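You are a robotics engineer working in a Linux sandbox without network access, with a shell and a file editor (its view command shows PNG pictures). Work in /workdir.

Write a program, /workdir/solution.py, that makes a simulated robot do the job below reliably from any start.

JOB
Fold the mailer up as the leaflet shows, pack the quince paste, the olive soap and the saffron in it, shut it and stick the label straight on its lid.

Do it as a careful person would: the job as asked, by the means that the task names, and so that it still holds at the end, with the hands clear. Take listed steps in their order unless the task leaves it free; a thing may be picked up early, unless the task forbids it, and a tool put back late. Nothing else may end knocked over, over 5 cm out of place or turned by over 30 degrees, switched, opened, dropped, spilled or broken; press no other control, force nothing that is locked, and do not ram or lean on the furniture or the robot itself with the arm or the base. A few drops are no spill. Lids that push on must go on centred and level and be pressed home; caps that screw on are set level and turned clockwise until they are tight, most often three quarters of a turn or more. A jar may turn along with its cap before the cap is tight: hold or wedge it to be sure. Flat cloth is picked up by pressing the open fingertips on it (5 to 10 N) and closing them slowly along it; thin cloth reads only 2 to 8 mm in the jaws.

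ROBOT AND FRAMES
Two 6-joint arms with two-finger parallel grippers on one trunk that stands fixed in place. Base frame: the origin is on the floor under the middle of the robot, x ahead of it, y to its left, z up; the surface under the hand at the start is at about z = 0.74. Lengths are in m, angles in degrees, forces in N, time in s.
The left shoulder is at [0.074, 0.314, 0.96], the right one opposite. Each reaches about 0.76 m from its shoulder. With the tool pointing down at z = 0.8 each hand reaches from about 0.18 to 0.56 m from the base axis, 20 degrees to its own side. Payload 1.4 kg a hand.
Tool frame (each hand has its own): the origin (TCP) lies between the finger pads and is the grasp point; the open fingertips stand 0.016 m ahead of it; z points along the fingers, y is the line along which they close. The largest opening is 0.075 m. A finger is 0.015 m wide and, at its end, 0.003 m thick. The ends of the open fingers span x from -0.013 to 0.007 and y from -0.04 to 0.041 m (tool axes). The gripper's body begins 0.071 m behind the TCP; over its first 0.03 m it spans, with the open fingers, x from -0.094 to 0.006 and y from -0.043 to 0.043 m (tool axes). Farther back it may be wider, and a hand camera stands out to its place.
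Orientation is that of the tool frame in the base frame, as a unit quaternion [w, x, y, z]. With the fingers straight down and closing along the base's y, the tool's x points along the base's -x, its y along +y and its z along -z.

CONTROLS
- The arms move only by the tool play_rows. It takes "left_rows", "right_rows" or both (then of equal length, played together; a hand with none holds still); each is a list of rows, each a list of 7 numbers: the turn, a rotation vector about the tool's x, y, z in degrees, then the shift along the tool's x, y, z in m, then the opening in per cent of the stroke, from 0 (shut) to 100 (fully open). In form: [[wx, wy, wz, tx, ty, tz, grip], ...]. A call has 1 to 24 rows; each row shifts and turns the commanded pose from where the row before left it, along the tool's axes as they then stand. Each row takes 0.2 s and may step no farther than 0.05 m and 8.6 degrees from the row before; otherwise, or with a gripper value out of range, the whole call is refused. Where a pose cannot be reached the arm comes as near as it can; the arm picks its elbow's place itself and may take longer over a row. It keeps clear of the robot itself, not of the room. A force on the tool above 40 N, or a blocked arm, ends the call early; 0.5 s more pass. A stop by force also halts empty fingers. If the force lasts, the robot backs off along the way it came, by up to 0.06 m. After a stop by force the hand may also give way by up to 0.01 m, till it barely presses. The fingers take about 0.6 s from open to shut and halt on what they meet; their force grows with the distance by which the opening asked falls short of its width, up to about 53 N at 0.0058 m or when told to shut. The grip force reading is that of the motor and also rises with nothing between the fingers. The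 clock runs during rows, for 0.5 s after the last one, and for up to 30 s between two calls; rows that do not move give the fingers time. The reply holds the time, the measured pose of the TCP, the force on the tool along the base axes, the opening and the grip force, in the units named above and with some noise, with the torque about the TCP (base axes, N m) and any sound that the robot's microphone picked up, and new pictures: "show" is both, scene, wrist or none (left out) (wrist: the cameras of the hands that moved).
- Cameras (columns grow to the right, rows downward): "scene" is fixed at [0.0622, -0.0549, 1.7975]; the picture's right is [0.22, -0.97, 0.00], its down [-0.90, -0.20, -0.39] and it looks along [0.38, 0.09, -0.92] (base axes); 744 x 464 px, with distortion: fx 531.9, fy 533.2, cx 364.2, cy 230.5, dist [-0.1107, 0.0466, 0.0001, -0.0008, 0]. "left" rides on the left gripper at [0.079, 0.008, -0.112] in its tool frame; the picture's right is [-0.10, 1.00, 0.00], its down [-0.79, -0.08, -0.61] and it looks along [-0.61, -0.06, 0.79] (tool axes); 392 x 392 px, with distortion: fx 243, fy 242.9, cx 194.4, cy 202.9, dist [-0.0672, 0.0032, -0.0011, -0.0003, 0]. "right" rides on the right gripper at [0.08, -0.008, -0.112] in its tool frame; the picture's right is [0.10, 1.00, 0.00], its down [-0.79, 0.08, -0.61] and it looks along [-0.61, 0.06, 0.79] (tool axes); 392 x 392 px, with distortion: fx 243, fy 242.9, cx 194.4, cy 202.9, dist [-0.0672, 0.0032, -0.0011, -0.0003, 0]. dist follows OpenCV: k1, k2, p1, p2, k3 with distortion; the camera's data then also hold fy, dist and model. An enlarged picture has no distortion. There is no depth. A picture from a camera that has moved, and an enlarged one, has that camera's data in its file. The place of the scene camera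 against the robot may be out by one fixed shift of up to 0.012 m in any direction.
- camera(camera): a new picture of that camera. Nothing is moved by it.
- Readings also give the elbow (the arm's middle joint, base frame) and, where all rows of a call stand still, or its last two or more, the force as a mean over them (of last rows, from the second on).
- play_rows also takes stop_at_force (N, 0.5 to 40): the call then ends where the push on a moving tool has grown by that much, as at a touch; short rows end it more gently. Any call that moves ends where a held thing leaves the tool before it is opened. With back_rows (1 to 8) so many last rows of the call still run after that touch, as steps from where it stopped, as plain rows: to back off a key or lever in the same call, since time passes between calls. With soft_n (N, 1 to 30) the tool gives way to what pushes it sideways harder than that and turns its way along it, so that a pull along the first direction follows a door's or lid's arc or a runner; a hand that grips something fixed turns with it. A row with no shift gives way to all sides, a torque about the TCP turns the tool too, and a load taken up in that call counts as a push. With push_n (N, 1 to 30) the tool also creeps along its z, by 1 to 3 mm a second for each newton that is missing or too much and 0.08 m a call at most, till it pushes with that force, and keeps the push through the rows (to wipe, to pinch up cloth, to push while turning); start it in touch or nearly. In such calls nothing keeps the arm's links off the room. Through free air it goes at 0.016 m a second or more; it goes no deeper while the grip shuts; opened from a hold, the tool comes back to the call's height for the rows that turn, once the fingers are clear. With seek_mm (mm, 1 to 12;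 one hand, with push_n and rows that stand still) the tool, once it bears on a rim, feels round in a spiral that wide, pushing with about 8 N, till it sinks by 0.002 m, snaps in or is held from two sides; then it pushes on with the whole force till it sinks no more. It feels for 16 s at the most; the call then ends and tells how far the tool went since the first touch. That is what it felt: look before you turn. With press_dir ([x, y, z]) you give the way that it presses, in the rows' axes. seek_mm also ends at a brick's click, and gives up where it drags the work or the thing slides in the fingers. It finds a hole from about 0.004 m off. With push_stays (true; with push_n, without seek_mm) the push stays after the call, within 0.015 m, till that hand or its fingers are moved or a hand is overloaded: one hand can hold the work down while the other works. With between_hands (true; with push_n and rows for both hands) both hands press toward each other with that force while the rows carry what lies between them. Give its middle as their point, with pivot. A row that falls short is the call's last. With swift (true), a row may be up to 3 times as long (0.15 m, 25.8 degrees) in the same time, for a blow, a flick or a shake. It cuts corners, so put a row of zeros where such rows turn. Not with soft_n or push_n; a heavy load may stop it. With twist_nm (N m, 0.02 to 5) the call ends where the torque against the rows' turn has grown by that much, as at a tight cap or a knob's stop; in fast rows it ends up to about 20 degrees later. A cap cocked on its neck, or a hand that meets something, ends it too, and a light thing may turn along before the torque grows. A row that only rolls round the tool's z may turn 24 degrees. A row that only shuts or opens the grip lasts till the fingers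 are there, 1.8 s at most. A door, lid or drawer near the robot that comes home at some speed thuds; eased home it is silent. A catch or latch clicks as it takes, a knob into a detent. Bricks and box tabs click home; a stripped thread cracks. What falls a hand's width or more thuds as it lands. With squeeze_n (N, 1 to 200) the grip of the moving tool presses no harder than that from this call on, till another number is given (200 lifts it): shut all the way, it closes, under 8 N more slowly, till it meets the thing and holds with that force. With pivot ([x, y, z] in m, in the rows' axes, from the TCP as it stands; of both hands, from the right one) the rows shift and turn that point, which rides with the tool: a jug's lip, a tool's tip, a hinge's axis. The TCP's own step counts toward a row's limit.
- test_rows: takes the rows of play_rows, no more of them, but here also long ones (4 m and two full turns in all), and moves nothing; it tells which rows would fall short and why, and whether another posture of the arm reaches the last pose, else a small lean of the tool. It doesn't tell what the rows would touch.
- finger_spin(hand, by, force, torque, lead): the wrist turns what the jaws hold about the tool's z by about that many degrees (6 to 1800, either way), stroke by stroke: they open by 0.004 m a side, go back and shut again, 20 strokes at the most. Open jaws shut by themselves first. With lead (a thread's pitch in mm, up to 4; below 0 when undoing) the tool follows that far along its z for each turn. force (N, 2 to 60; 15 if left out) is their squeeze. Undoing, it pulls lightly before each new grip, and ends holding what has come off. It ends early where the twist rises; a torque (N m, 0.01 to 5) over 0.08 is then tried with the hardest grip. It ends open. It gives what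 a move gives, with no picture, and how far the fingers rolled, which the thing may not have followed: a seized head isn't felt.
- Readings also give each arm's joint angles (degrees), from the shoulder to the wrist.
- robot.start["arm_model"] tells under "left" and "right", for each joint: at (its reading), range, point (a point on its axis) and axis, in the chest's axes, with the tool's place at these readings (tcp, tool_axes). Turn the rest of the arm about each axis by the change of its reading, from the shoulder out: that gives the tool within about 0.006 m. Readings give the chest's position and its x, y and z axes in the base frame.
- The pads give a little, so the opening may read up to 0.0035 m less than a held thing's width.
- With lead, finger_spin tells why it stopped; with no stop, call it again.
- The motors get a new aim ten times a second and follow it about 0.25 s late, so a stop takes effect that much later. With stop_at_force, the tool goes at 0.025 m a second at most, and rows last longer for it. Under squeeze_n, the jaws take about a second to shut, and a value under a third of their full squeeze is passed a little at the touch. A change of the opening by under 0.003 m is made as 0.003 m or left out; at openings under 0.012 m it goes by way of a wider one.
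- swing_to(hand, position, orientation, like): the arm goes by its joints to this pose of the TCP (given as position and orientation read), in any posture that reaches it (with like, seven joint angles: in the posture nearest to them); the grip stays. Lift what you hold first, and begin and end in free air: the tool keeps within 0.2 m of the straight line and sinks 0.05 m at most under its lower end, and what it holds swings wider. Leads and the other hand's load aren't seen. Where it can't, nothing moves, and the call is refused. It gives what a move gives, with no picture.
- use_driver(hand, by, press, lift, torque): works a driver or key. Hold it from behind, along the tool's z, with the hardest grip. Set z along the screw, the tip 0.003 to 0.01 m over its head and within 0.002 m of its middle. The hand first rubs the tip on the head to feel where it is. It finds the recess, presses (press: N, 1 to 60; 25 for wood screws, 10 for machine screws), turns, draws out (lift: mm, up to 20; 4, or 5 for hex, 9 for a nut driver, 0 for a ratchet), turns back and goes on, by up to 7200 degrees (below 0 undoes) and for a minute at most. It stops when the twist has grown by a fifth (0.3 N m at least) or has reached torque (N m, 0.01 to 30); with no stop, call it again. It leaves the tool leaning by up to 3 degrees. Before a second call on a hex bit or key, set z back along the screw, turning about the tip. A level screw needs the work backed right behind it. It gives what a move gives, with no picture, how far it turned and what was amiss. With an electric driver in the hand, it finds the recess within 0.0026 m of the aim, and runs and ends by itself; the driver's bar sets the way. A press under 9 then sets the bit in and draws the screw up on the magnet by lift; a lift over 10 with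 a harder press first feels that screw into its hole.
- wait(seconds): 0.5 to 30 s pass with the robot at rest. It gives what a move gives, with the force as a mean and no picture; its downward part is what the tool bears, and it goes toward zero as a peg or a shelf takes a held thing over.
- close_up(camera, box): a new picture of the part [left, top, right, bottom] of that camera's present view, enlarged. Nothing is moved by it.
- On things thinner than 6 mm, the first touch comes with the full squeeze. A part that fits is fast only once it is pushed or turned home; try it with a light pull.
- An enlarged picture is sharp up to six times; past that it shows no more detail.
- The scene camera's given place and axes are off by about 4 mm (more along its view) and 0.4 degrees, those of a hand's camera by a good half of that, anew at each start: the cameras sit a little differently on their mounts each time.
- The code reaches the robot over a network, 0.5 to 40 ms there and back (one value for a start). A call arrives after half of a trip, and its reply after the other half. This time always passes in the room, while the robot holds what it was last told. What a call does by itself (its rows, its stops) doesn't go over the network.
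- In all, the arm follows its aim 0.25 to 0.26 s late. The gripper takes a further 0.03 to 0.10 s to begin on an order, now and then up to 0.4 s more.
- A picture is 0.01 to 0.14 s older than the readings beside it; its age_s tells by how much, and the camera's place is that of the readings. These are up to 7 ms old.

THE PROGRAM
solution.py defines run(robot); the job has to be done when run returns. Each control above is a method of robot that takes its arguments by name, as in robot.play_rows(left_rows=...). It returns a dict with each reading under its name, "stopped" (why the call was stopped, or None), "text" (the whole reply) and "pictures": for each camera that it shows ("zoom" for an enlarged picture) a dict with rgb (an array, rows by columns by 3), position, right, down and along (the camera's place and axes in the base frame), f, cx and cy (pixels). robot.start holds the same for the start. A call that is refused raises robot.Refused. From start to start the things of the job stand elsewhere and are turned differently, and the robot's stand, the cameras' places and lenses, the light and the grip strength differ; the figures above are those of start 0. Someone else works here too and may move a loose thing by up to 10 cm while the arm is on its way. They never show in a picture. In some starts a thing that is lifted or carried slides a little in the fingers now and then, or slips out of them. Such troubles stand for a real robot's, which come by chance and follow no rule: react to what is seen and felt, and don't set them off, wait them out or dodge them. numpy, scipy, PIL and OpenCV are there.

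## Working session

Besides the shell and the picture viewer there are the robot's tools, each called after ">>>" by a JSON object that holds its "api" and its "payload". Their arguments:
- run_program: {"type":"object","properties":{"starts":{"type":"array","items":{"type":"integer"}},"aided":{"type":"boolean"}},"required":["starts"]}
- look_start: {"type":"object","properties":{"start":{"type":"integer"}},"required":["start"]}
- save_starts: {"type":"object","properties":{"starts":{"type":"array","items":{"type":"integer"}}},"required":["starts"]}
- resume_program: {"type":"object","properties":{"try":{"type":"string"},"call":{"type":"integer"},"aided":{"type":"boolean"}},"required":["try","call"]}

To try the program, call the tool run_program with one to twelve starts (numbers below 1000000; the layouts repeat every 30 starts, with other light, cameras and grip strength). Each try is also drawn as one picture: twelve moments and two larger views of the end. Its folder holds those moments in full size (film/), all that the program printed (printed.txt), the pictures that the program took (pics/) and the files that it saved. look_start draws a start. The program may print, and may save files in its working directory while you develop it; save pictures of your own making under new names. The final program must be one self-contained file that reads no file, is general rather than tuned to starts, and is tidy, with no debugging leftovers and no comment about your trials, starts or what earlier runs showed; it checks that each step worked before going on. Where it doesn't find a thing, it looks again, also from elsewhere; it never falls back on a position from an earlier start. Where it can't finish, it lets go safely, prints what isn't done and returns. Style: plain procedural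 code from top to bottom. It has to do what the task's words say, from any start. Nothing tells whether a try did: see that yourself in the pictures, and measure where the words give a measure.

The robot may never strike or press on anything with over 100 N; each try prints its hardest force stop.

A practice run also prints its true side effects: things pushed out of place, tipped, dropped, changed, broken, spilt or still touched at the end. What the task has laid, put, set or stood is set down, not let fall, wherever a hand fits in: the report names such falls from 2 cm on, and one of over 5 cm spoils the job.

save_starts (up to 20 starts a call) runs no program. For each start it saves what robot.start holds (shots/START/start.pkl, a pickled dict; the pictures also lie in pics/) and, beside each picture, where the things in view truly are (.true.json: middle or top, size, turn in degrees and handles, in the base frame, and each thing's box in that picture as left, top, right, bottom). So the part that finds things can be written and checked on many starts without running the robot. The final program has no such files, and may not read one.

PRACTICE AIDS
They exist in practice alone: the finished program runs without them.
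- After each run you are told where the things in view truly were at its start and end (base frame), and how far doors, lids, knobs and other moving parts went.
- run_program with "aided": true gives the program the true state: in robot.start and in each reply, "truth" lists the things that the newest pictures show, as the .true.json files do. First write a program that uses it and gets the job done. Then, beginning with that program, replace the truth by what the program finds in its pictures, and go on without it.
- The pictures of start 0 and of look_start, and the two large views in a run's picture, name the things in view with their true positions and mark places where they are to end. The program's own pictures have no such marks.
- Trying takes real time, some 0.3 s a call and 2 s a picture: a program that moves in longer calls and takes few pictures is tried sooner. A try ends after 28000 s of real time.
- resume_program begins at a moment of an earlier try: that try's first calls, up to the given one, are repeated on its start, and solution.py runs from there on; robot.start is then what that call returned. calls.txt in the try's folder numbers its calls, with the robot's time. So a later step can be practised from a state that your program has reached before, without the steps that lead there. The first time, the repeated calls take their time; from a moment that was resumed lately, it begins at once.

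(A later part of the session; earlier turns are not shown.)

View /tmp/z.png

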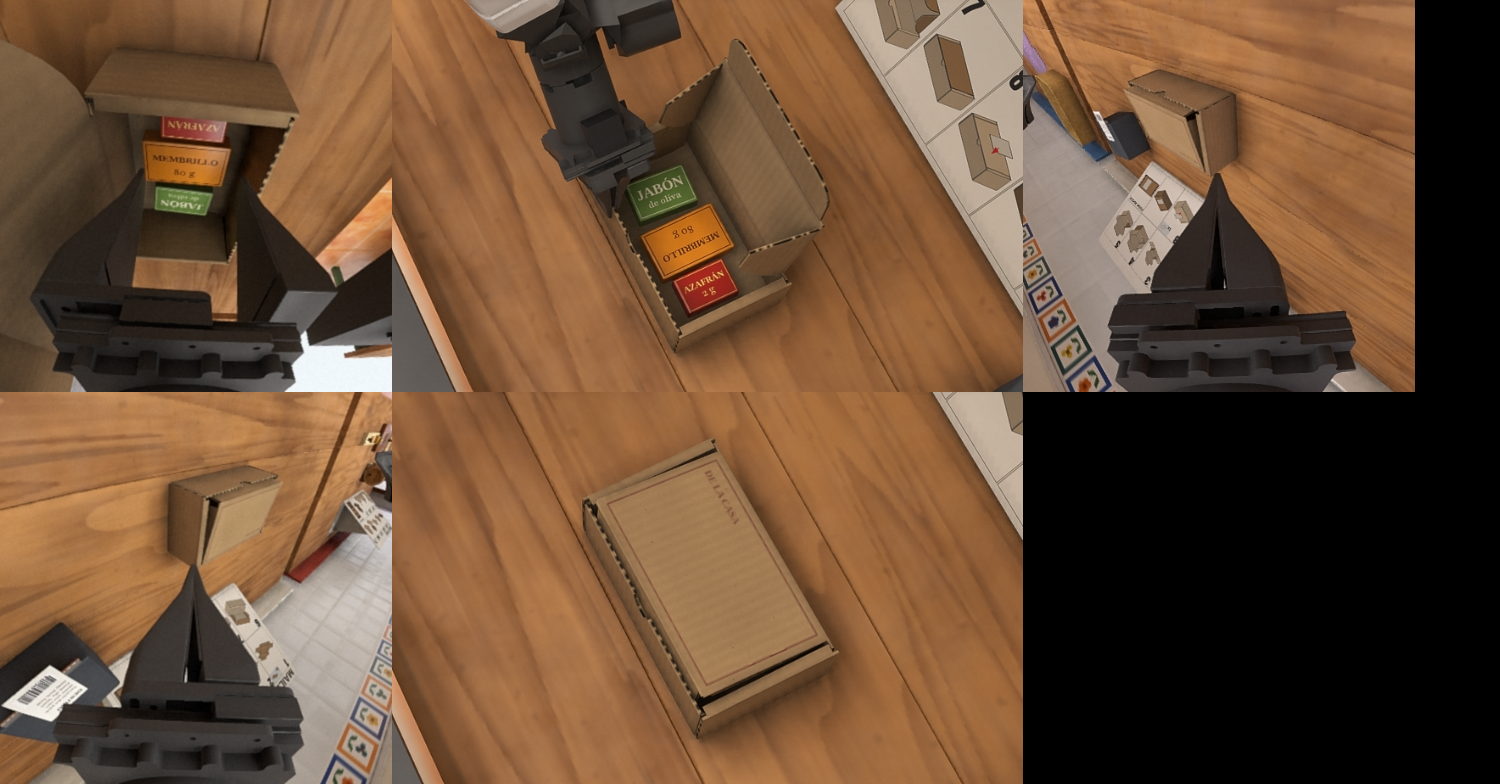

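```bash
cd /workdir; wc -l src/*.py
```

```text
  204 src/1_geometry.py
  328 src/2_motion.py
  402 src/3_vision.py
  151 src/4_fit.py
  229 src/5_goods.py
  437 src/6_fold.py
  246 src/7_close.py
   61 src/8_run.py
 2058 total
```

```bash
cd /workdir; cat src/1_geometry.py src/2_motion.py
```

```text
"""Folds a card mailer, packs three cartons into it, shuts it and sticks a label on its lid.

Poses are 4x4 matrices in the base frame. A hand's pose is that of its fingers' ends, with the tool's axes.
The mailer's frame lies in the middle of its floor: X to its right, Y towards its lid, Z up.
"""
import itertools
import re

import cv2
import numpy as np
from scipy.optimize import least_squares
from scipy.spatial.transform import Rotation

TABLE = 0.74
CARD = 0.003
STROKE = 0.075
HANDS = ("left", "right")
OTHER = {"left": "right", "right": "left"}
SIGN = {"left": -1, "right": 1}
X, Y, UP = np.eye(3)
S = {}


class Trouble(Exception):
    """A step did not go as it should."""


class Slip(Trouble):
    """What a hand carried has left it."""


def require(condition, complaint):
    if not condition:
        raise Trouble(complaint)


# ---------------------------------------------------------------- geometry

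def unit(v):
    return np.asarray(v, float) / (np.linalg.norm(v) + 1e-12)


def rot(axis, degrees):
    return cv2.Rodrigues(unit(axis) * np.radians(degrees))[0]


def rotvec(R):
    return np.degrees(Rotation.from_matrix(R).as_rotvec())


def cos_sin(degrees):
    return np.cos(np.radians(degrees)), np.sin(np.radians(degrees))


def frame(R, p):
    T = np.eye(4)
    T[:3, :3], T[:3, 3] = R, p
    return T


def shift(p):
    return frame(np.eye(3), p)


def hinge(point, axis, degrees):
    R = rot(axis, degrees)
    return frame(R, point - R @ point)


def apply(T, points):
    return np.asarray(points, float) @ T[:3, :3].T + T[:3, 3]


def level(x, y, yaw, z=TABLE + CARD / 2):
    return frame(rot(UP, yaw), [x, y, z])


def yaw_of(T):
    return np.degrees(np.arctan2(T[1, 0], T[0, 0]))


def apart(a, b):
    """Distance and angle between two poses."""
    return np.linalg.norm(b[:3, 3] - a[:3, 3]), np.linalg.norm(rotvec(a[:3, :3].T @ b[:3, :3]))


def between(a, b, n):
    turn = rotvec(a[:3, :3].T @ b[:3, :3])
    return [frame(a[:3, :3] @ rot(turn, t * np.linalg.norm(turn)), a[:3, 3] + t * (b[:3, 3] - a[:3, 3]))
            for t in np.arange(1, n + 1) / n]


def raised(T, height):
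    return shift(height * UP) @ T


def backed(T, distance):
    return T @ shift([0, 0, -distance])


def tool_axes(pointing, camera):
    """Tool axes with the fingers along `pointing` and the camera's side towards `camera`."""
    z = unit(pointing)
    x = unit(camera - z * (z @ camera))
    return np.column_stack([x, np.cross(z, x), z])


def corners(size):
    """Corners of a block that stands on the origin."""
    return np.array(list(itertools.product((-0.5, 0.5), (-0.5, 0.5), (0, 1)))) * size


def distance_to(T, size, points):
    """How near the points come to a block that stands at T."""
    local = apply(np.linalg.inv(T), points) - size[2] / 2 * UP
    return np.linalg.norm(np.maximum(np.abs(local) - np.divide(size, 2), 0), axis=-1).min()


def rim(T, size):
    """Points round the foot of a block that stands at T."""
    return apply(T, border(corners(size)[[0, 4, 6, 2], :2], 0.01)[0])


# ---------------------------------------------------------------- the things

SIZES = {"olive soap": (0.06, 0.04, 0.018), "quince paste": (0.075, 0.048, 0.018), "saffron": (0.052, 0.036, 0.017),
         "label": (0.056, 0.084, 0.0002), "feeder": (0.12, 0.118, 0.076)}
CARTONS = ("olive soap", "quince paste", "saffron")


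def mailer_panels():
    """For each panel its parent, a point on its crease, the crease's axis and its outline in the flat blank."""
    def mirrored(half):
        return half + [(-x, y) for x, y in half[::-1]]
    panels = {
        "base": (None, None, None, mirrored([(.0932, -.054), (.0932, .054)])),
        "front": ("base", -.054 * Y, -X,
                  mirrored([(.004, -.1085), (.009, -.1122), (.0107, -.1183), (.09, -.1183), (.09, -.054)])),
        "back": ("base", .054 * Y, X, mirrored([(.09, .054), (.09, .119)])),
        "lid": ("back", .119 * Y, X, mirrored([(.0824, .119), (.0824, .2237)])),
        "tuck": ("lid", .2237 * Y, X,
                 mirrored([(.0772, .2237), (.0772, .2605), (.074, .2716), (.0658, .2795), (.0547, .2826)]))}
    ear = [(.09, .0575), (.135, .0575), (.139, .0614), (.139, .1013), (.1144, .1155), (.09, .117)]
    wing = [(.0824, .1215), (.0946, .1234), (.107, .13), (.119, .141), (.129, .153), (.1377, .1657), (.1377, .1973),
            (.0824, .2167)]
    outer = [(.0932, -.054), (.0985, -.0555), (.158, -.0555), (.158, .0555), (.0985, .0555), (.0932, .054)]
    top = [(.158, -.0515), (.1652, -.0512), (.1652, .0512), (.158, .0515)]
    inner = [(.1652, -.0512), (.227, -.048), (.227, .048), (.1652, .0512)]
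    for side, s in SIGN.items():
        for name, parent, x, outline in (
                ("front ear", "front", .0897, [(x, -y) for x, y in ear[::-1]]), ("back ear", "back", .0897, ear),
                ("wing", "lid", .082, wing), ("outer", "base", .0932, outer), ("top", f"{side} outer", .1582, top),
                ("inner", f"{side} top", .1652, inner)):
            panels[f"{side} {name}"] = (parent, s * x * X, -s * Y, [(s * x, y) for x, y in outline[::s]])
    return panels


PANELS = mailer_panels()


def panel_frames(angles):
    """Where the flat blank's frame lies for each panel, in the mailer's frame, with the creases at these angles."""
    frames = {"base": np.eye(4)}
    for name, (parent, point, axis, _) in PANELS.items():
        if parent:
            frames[name] = frames[parent] @ hinge(point, axis, angles.get(name, 0.0))
    return frames


def border(outline, step):
    """Points along an outline, with their outward normals."""
    outline = np.c_[outline, np.zeros(len(outline))]
    points, normals = [], []
    for a, b in zip(outline, np.roll(outline, -1, 0)):
        n = max(1, round(np.linalg.norm(b - a) / step))
        points += [a + t * (b - a) for t in (np.arange(n) + 0.5) / n]
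        normals += [np.cross(unit(b - a), UP)] * n
    return np.array(points), np.array(normals)


def within(name, point):
    return cv2.pointPolygonTest(np.float32(PANELS[name][3]), (float(point[0]), float(point[1])), False) >= 0


def cut_edge():
    """Points on the upper side of the flat blank's cut edge, with their outward normals."""
    points, normals = map(np.vstack, zip(*(border(panel[3], 0.005) for panel in PANELS.values())))
    free = [not any(within(name, p + d * n) for name in PANELS for d in (0.001, 0.005)) for p, n in zip(points, normals)]
    return points[free] + CARD / 2 * UP, normals[free]


OUTLINE, OUTWARD = cut_edge()


def blank_mask(yaw, half, cell):
    """The flat blank on a square grid whose columns run along x and rows along y."""
    n = round(half / cell)
    mask = np.zeros((2 * n + 1, 2 * n + 1), np.uint8)
    for panel in PANELS.values():
        outline = np.array(panel[3]) @ rot(UP, yaw)[:2, :2].T / cell + n
        cv2.fillPoly(mask, [np.int32(np.round(outline * 16))], 1, shift=4)
    return mask


# ---------------------------------------------------------------- the arms

JOINTS = [0, 1, 3, 4, 5, 6]
TIP = shift([0, 0, 0.016])
SINK = -0.0015 * UP
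STIFFNESS = np.radians([80.0, 80.0, 80.0, 10.0, 10.0, 10.0])  # of the servos, N m a degree
FLEX = np.array([0.05, 0.05, 0.06, 0.45, 0.9, 0.5])  # give behind the encoders, degrees a N m
LAG = np.array([0.25, 1.0, 0.55, 0.6, 0.5, 0.45])  # degrees that friction holds a joint back
SAG = np.array([0.0, 0.14, 0.08, 0.0, 0.0, 0.0])
MASSES = np.array([0, 1.3, 1.0, 0.4, 0.4, 0.7])
MOST_GIVE = 0.08
MOST_TRIM = 3.0
NO_FORCE = np.zeros(3)


def read_pose(hand):
    w, x, y, z = S["reply"][hand + "_orientation"]
    return frame(Rotation.from_quat([x, y, z, w]).as_matrix(), S["reply"][hand + "_position"])


def read_joints(hand):
    return np.array(S["reply"][hand + "_joint angles"])[JOINTS]


def opening(hand):
    return S["reply"][hand + "_opening"]


def begin(robot):
    """Sets up what is known of the arms. `errors` holds joint zeros, base shift and the camera's mount."""
    S.clear()
    S.update(robot=robot, reply=robot.start, M=np.eye(4), angles={}, things={}, card={}, held=None, load=None,
             clicks=0, latched=[])
    S["scene"] = {**robot.start["pictures"]["scene"], "correction": np.eye(4)}
    chest = np.array(robot.start["chest position"])
    for hand in HANDS:
        model = robot.start["arm_model"][hand]
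        S[hand] = dict(
            zero=np.array(model["at"])[JOINTS], range=np.array(model["range"])[JOINTS].T,
            points=np.array(model["point"])[JOINTS] + chest, axes=np.array([unit(model["axis"][j]) for j in JOINTS]),
            tool=frame(Rotation.from_matrix(np.array(model["tool_axes"]).T).as_matrix(), model["tcp"] + chest),
            errors=np.zeros(15), contact=np.zeros(3), way=np.zeros(6), gap=STROKE, sightings=[])
        start_afresh(hand)


def start_afresh(hand):
    """Takes the measured pose for the commanded one."""
    S[hand].update(command=read_pose(hand), sent=read_joints(hand), push=NO_FORCE)
    S[hand]["aim"] = joints(hand)


def settle(hand):
    """Makes the measured pose the commanded one, for the robot too."""
    S[hand]["command"], reading = read_pose(hand), S["reply"]
    call("swing_to", hand=hand, position=list(reading[hand + "_position"]), orientation=list(reading[hand + "_orientation"]),
         like=list(reading[hand + "_joint angles"]))


def call(name, **arguments):
    try:
        reply = getattr(S["robot"], name)(**arguments)
    except S["robot"].Refused as refusal:
        raise Trouble(f"{name} was refused: {refusal}")
    if "left_position" in reply:
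        S["reply"] = reply
        S["clicks"] += any("heard" in line and "click" in line for line in reply["text"].splitlines())
    return reply


def chain(hand, q):
    """The TCP's pose, the joints' points and the joints' axes at the joint angles q."""
    arm, T, points, axes = S[hand], np.eye(4), [], []
    for point, axis, turn in zip(arm["points"], arm["axes"], q - arm["zero"]):
        points.append(apply(T, point))
        axes.append(T[:3, :3] @ axis)
        T = T @ hinge(point, axis, turn)
    return T @ arm["tool"], np.array(points), np.array(axes)


def torques(hand, q, push, weight=0.0):
    """Joint torques from what the fingers push against and from the arm's weight."""
    T, points, axes = chain(hand, q)
    centres = np.array([points[0], points[1:3].mean(0), points[2:4].mean(0), *points[3:5], apply(T, [-0.03, 0, -0.1])])
    moments = np.cumsum((MASSES[:, None] * centres)[::-1], 0)[::-1] - np.cumsum(MASSES[::-1])[::-1, None] * points
    levers = apply(T @ TIP, S[hand]["contact"]) - points
    return (axes * (np.cross(moments, -9.8 * weight * UP) - np.cross(levers, push))).sum(1)


def joints(hand):
    """The joints' true angles."""
    q = read_joints(hand)
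    return q + S[hand]["errors"][:6] + FLEX * torques(hand, q, S[hand]["push"], 1.0)


def tip_at(hand, q):
    return shift(S[hand]["errors"][6:9] + SINK) @ chain(hand, q)[0] @ TIP


def pose(hand):
    return tip_at(hand, joints(hand))


def aimed(hand):
    return tip_at(hand, S[hand]["aim"])


def limits(hand):
    """The joints' usable range, short of their stops and of a stretched elbow."""
    low, high = S[hand]["range"] + S[hand]["errors"][:6]
    return low + [2, 2, 20, 2, 2, 2], high - 2


def solve_joints(hand, T, q):
    """Joint angles near q for the pose T and by how much they miss it; at a joint's limit the attitude gives way."""
    low, high = limits(hand)
    goal, tried = shift(-S[hand]["errors"][6:9] - SINK) @ T, []
    for _ in range(50):
        now, points, axes = chain(hand, q)
        now = now @ TIP
        error = np.r_[goal[:3, 3] - now[:3, 3], np.radians(rotvec(goal[:3, :3] @ now[:3, :3].T))]
        tried.append((q, np.linalg.norm(error[:3]) / 0.003 + np.degrees(np.linalg.norm(error[3:])) / 10))
        J = np.vstack([np.cross(axes, now[:3, 3] - points).T, axes.T])
        step = np.linalg.lstsq(np.vstack([J, 0.01 * np.eye(6)]), np.r_[error, np.zeros(6)], rcond=None)[0]
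        stuck = ((q <= low) & (step < 0)) | ((q >= high) & (step > 0))
        if stuck.any():
            weights = np.repeat([1, 0.02], 3)
            J = np.vstack([weights[:, None] * J * ~stuck, 0.002 * np.eye(6)])
            step = np.linalg.lstsq(J, np.r_[weights * error, np.zeros(6)], rcond=None)[0]
        if np.abs(step).max() < 1e-4:
            break
        q = np.clip(q + np.degrees(step) * min(1, 0.4 / np.abs(step).max()), low, high)
    return min(tried, key=lambda result: result[1])


def best_joints(hand, T):
    """As solve_joints, in whichever posture reaches T; a miss under 1 is near enough."""
    tried = []
    for roll in (0, -80, 80):
        tried.append(solve_joints(hand, T, np.array([30.0 * SIGN[hand], 40, 85, 30, 90, roll])))
        if tried[-1][1] < 0.1:
            break
    return min(tried, key=lambda result: result[1])


def track(hand, way, step, turn):
    """Rows of (joints, force, gap) along straight lines through a pose, or a list of poses.

    A pose may come in a tuple with the force to push with there (in the mailer's frame) and the jaws' gap.
    """
    q, T, force, gap, rows = S[hand]["aim"], aimed(hand), S[hand]["push"], S[hand]["gap"], []
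    for stop in way if isinstance(way, list) else [way]:
        goal, push, *wanted = stop if isinstance(stop, tuple) else (stop, NO_FORCE)
        push, wanted = S["M"][:3, :3] @ push, wanted[0] if wanted else gap
        distance, angle = apart(T, goal)
        n = int(np.ceil(max(distance / step, angle / turn, np.linalg.norm(push - force) / 7, 1e-6)))
        for t, P in zip(np.arange(1, n + 1) / n, between(T, goal, n)):
            q, miss = solve_joints(hand, P, q)
            require(miss < 1, f"the {hand} hand can't reach")
            f = force + t * (push - force)
            give = apart(chain(hand, q - torques(hand, q, f) / STIFFNESS)[0], chain(hand, q)[0])[0]
            rows.append((q, f * min(1, MOST_GIVE / (give + 1e-9)), gap + t * (wanted - gap)))
        T, force, gap = goal, push, wanted
    return rows


def by_joints(hand, way):
    """Rows of (joints, force, gap) that turn all joints evenly from pose to pose."""
    start, rows = S[hand]["aim"], []
    for T in way if isinstance(way, list) else [way]:
        goal, miss = best_joints(hand, T)
        require(miss < 1, f"the {hand} hand can't reach")
        poses = [tip_at(hand, q) for q in np.linspace(start, goal, 9)]
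        n = 8 * np.max([np.divide(apart(a, b), (0.04, 7.5)) for a, b in zip(poses, poses[1:])])
        n = int(max(n, np.abs(goal - start).max() / 8)) + 1
        rows += [(q, NO_FORCE, S[hand]["gap"]) for q in np.linspace(start, goal, n + 1)[1:]]
        start = goal
    return rows


def next_row(hand, q, force, gap):
    """The row that brings the soft arm to q while it pushes with that force."""
    arm = S[hand]
    sent = q - arm["errors"][:6] - FLEX * torques(hand, q, force, 1.0) - torques(hand, q, force) / STIFFNESS
    arm["way"] = np.clip(arm["way"] + (sent - arm["sent"]) / 0.15, -1, 1)
    target = np.clip(sent - SAG + LAG * arm["way"], arm["range"][0] + 1.2, arm["range"][1] - 1.2)
    move = np.linalg.inv(arm["command"]) @ chain(hand, target)[0]
    turn, offset = rotvec(move[:3, :3]), move[:3, 3]
    turn, offset = unit(turn) * min(np.linalg.norm(turn), 8.5), unit(offset) * min(np.linalg.norm(offset), 0.049)
    arm.update(command=arm["command"] @ frame(rot(turn, np.linalg.norm(turn)), offset), aim=q, push=force, sent=sent,
               gap=gap)
    return [float(v) for v in (*turn, *offset, np.clip(100 * gap / STROKE, 0, 100))]


def missing_force(hand):
    """The further push that would bring the fingers to where they are aimed."""
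    levers = np.array([torques(hand, S[hand]["aim"], direction) for direction in np.eye(3)])
    return np.linalg.solve(levers * np.radians(1 / STIFFNESS) @ levers.T, (aimed(hand) - pose(hand))[:3, 3])


def drive(paths, hold=0, feel=None, **options):
    """Plays the hands' rows together, and the last of them `hold` more times.

    The forces are eased where the robot would take them for a block or for a move against its own body.
    The hand named by `feel` goes a few rows at a time and trims its force so as to stay on its way.
    """
    total, done, ease = max(map(len, paths.values())) + hold, 0, 1.0
    trim = dict.fromkeys(paths, NO_FORCE)
    while done < total:
        span, before = range(done, min(done + (3 if feel else 24), total)), {hand: dict(S[hand]) for hand in paths}
        rows = {hand + "_rows": [next_row(hand, q, ease * (force + trim[hand]), gap)
                                 for q, force, gap in (path[min(k, len(path) - 1)] for k in span)]
                for hand, path in paths.items()}
        verdict = call("test_rows", **rows)["text"]
        if "fall short" in verdict:
            for hand in paths:
                S[hand].update(before[hand])
            ease -= 0.15
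            require(ease > 0.3, verdict)
            continue
        reply = call("play_rows", **rows, **options)
        stopped, done = reply["stopped"] or "", span.stop
        on_course = all(apart(pose(hand), aimed(hand))[0] < 0.02 for hand in paths)
        if "held thing" in stopped and S["load"] not in paths or "blocked" in stopped and on_course and ease > 0.6:
            done = span.start + int(re.search(r"row (\d+)", stopped).group(1)) - 1
            total, ease = total + 2, ease - 0.15 * ("blocked" in stopped)
            for hand in HANDS:
                S[hand]["command"] = read_pose(hand)
                if hand not in paths and S[hand]["push"].any():
                    drive({hand: [(S[hand]["aim"], S[hand]["push"], S[hand]["gap"])]}, hold=2)
        elif stopped:
            for hand in HANDS:
                start_afresh(hand)
            raise (Slip if "held thing" in stopped else Trouble)(stopped)
        elif short := re.search(r"out of reach.*?row (\d+)", reply["text"]):
            done, total, ease = span.start + int(short.group(1)), total + 2, ease - 0.15
            for hand in paths:
                settle(hand)
            require(ease > 0.5, "a move fell short")
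        elif feel:
            wanted = trim[feel] + 0.7 * missing_force(feel)
            trim[feel] = unit(wanted) * min(np.linalg.norm(wanted), MOST_TRIM)


def allowed(hand, way, gap):
    """Whether the robot finds that the hand can go through these poses without meeting its body."""
    qs = [q - S[hand]["errors"][:6] for q, _, _ in by_joints(hand, way)]
    poses = [S[hand]["command"], *(chain(hand, q)[0] for q in qs[::-(len(qs) // 24 + 1)][::-1])]
    moves = [np.linalg.inv(a) @ b for a, b in zip(poses, poses[1:])]
    rows = [[float(v) for v in (*rotvec(move[:3, :3]), *move[:3, 3], 100 * gap / STROKE)] for move in moves]
    return "fall short" not in call("test_rows", **{hand + "_rows": rows})["text"]


def go(hand, way, other=None, gap=None, step=0.008, turn=5.0, **options):
    """Moves a hand, and the other one along with it if it has a way too, in straight lines."""
    if gap is not None:
        S[hand]["gap"] = gap
    ways = {hand: way, OTHER[hand]: other}
    drive({h: track(h, w, step, turn) for h, w in ways.items() if w is not None}, **options)


def fly(hand, way, other=None, gap=None, **options):
    """As go, but through free air and by the joints; a gap is for both hands."""
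    ways = {h: w for h, w in ((hand, way), (OTHER[hand], other)) if w is not None}
    for h in ways if gap is not None else ():
        S[h]["gap"] = gap
    drive({h: by_joints(h, w) for h, w in ways.items()}, **options)


def pause(seconds):
    call("wait", seconds=seconds)


def at(point, pointing, camera):
    """A hand's pose given in the mailer's frame."""
    return S["M"] @ frame(tool_axes(pointing, np.asarray(camera, float)), point)


def shifted(T, offset):
    return shift(S["M"][:3, :3] @ offset) @ T


def finger(T, x=0.0, y=0.0):
    """The hand's pose that puts the point (x, y) of the fingers' ends at T."""
    return T @ shift([-x, -y, 0])


def resting(T):
    """The hand's pose that puts the lowest corner of the shut fingers at T."""
    return finger(T, 0.006 if T[2, 0] < 0 else -0.008, -0.003 * np.sign(T[2, 1]))


def turned(T, point, axis, degrees):
    """T turned about a line given in the mailer's frame."""
    return hinge(apply(S["M"], point), S["M"][:3, :3] @ axis, degrees) @ T


def fingertip(hand):
    """Where the hand touches, in the mailer's frame."""
    return apply(np.linalg.inv(S["M"]) @ pose(hand), S[hand]["contact"])


def shoulder(hand):
    return S[hand]["points"][0] * [1, 1, 0]


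def nearer_hand(T):
    return "left" if T[1, 3] > 0.05 else "right"


def parked(hand):
    s = SIGN[hand]
    return frame(tool_axes([0.1, -0.15 * s, -1], np.array([-1, s, 0])), [0.22, -0.48 * s, 0.97])


def park():
    fly("left", parked("left"), parked("right"), gap=STROKE, hold=1)


def standby(hand):
    """A pose beside the mailer from which the hand's camera sees it."""
    s = SIGN[hand]
    return frame(tool_axes([0.2 - 0.1 * s, 1.05 * s, -1], -X), S["M"][:3, 3] + [0.015 * s - 0.085, -0.235 * s, 0.17])


def stand_by():
    fly("left", standby("left"), standby("right"), gap=0.0, hold=1)
```

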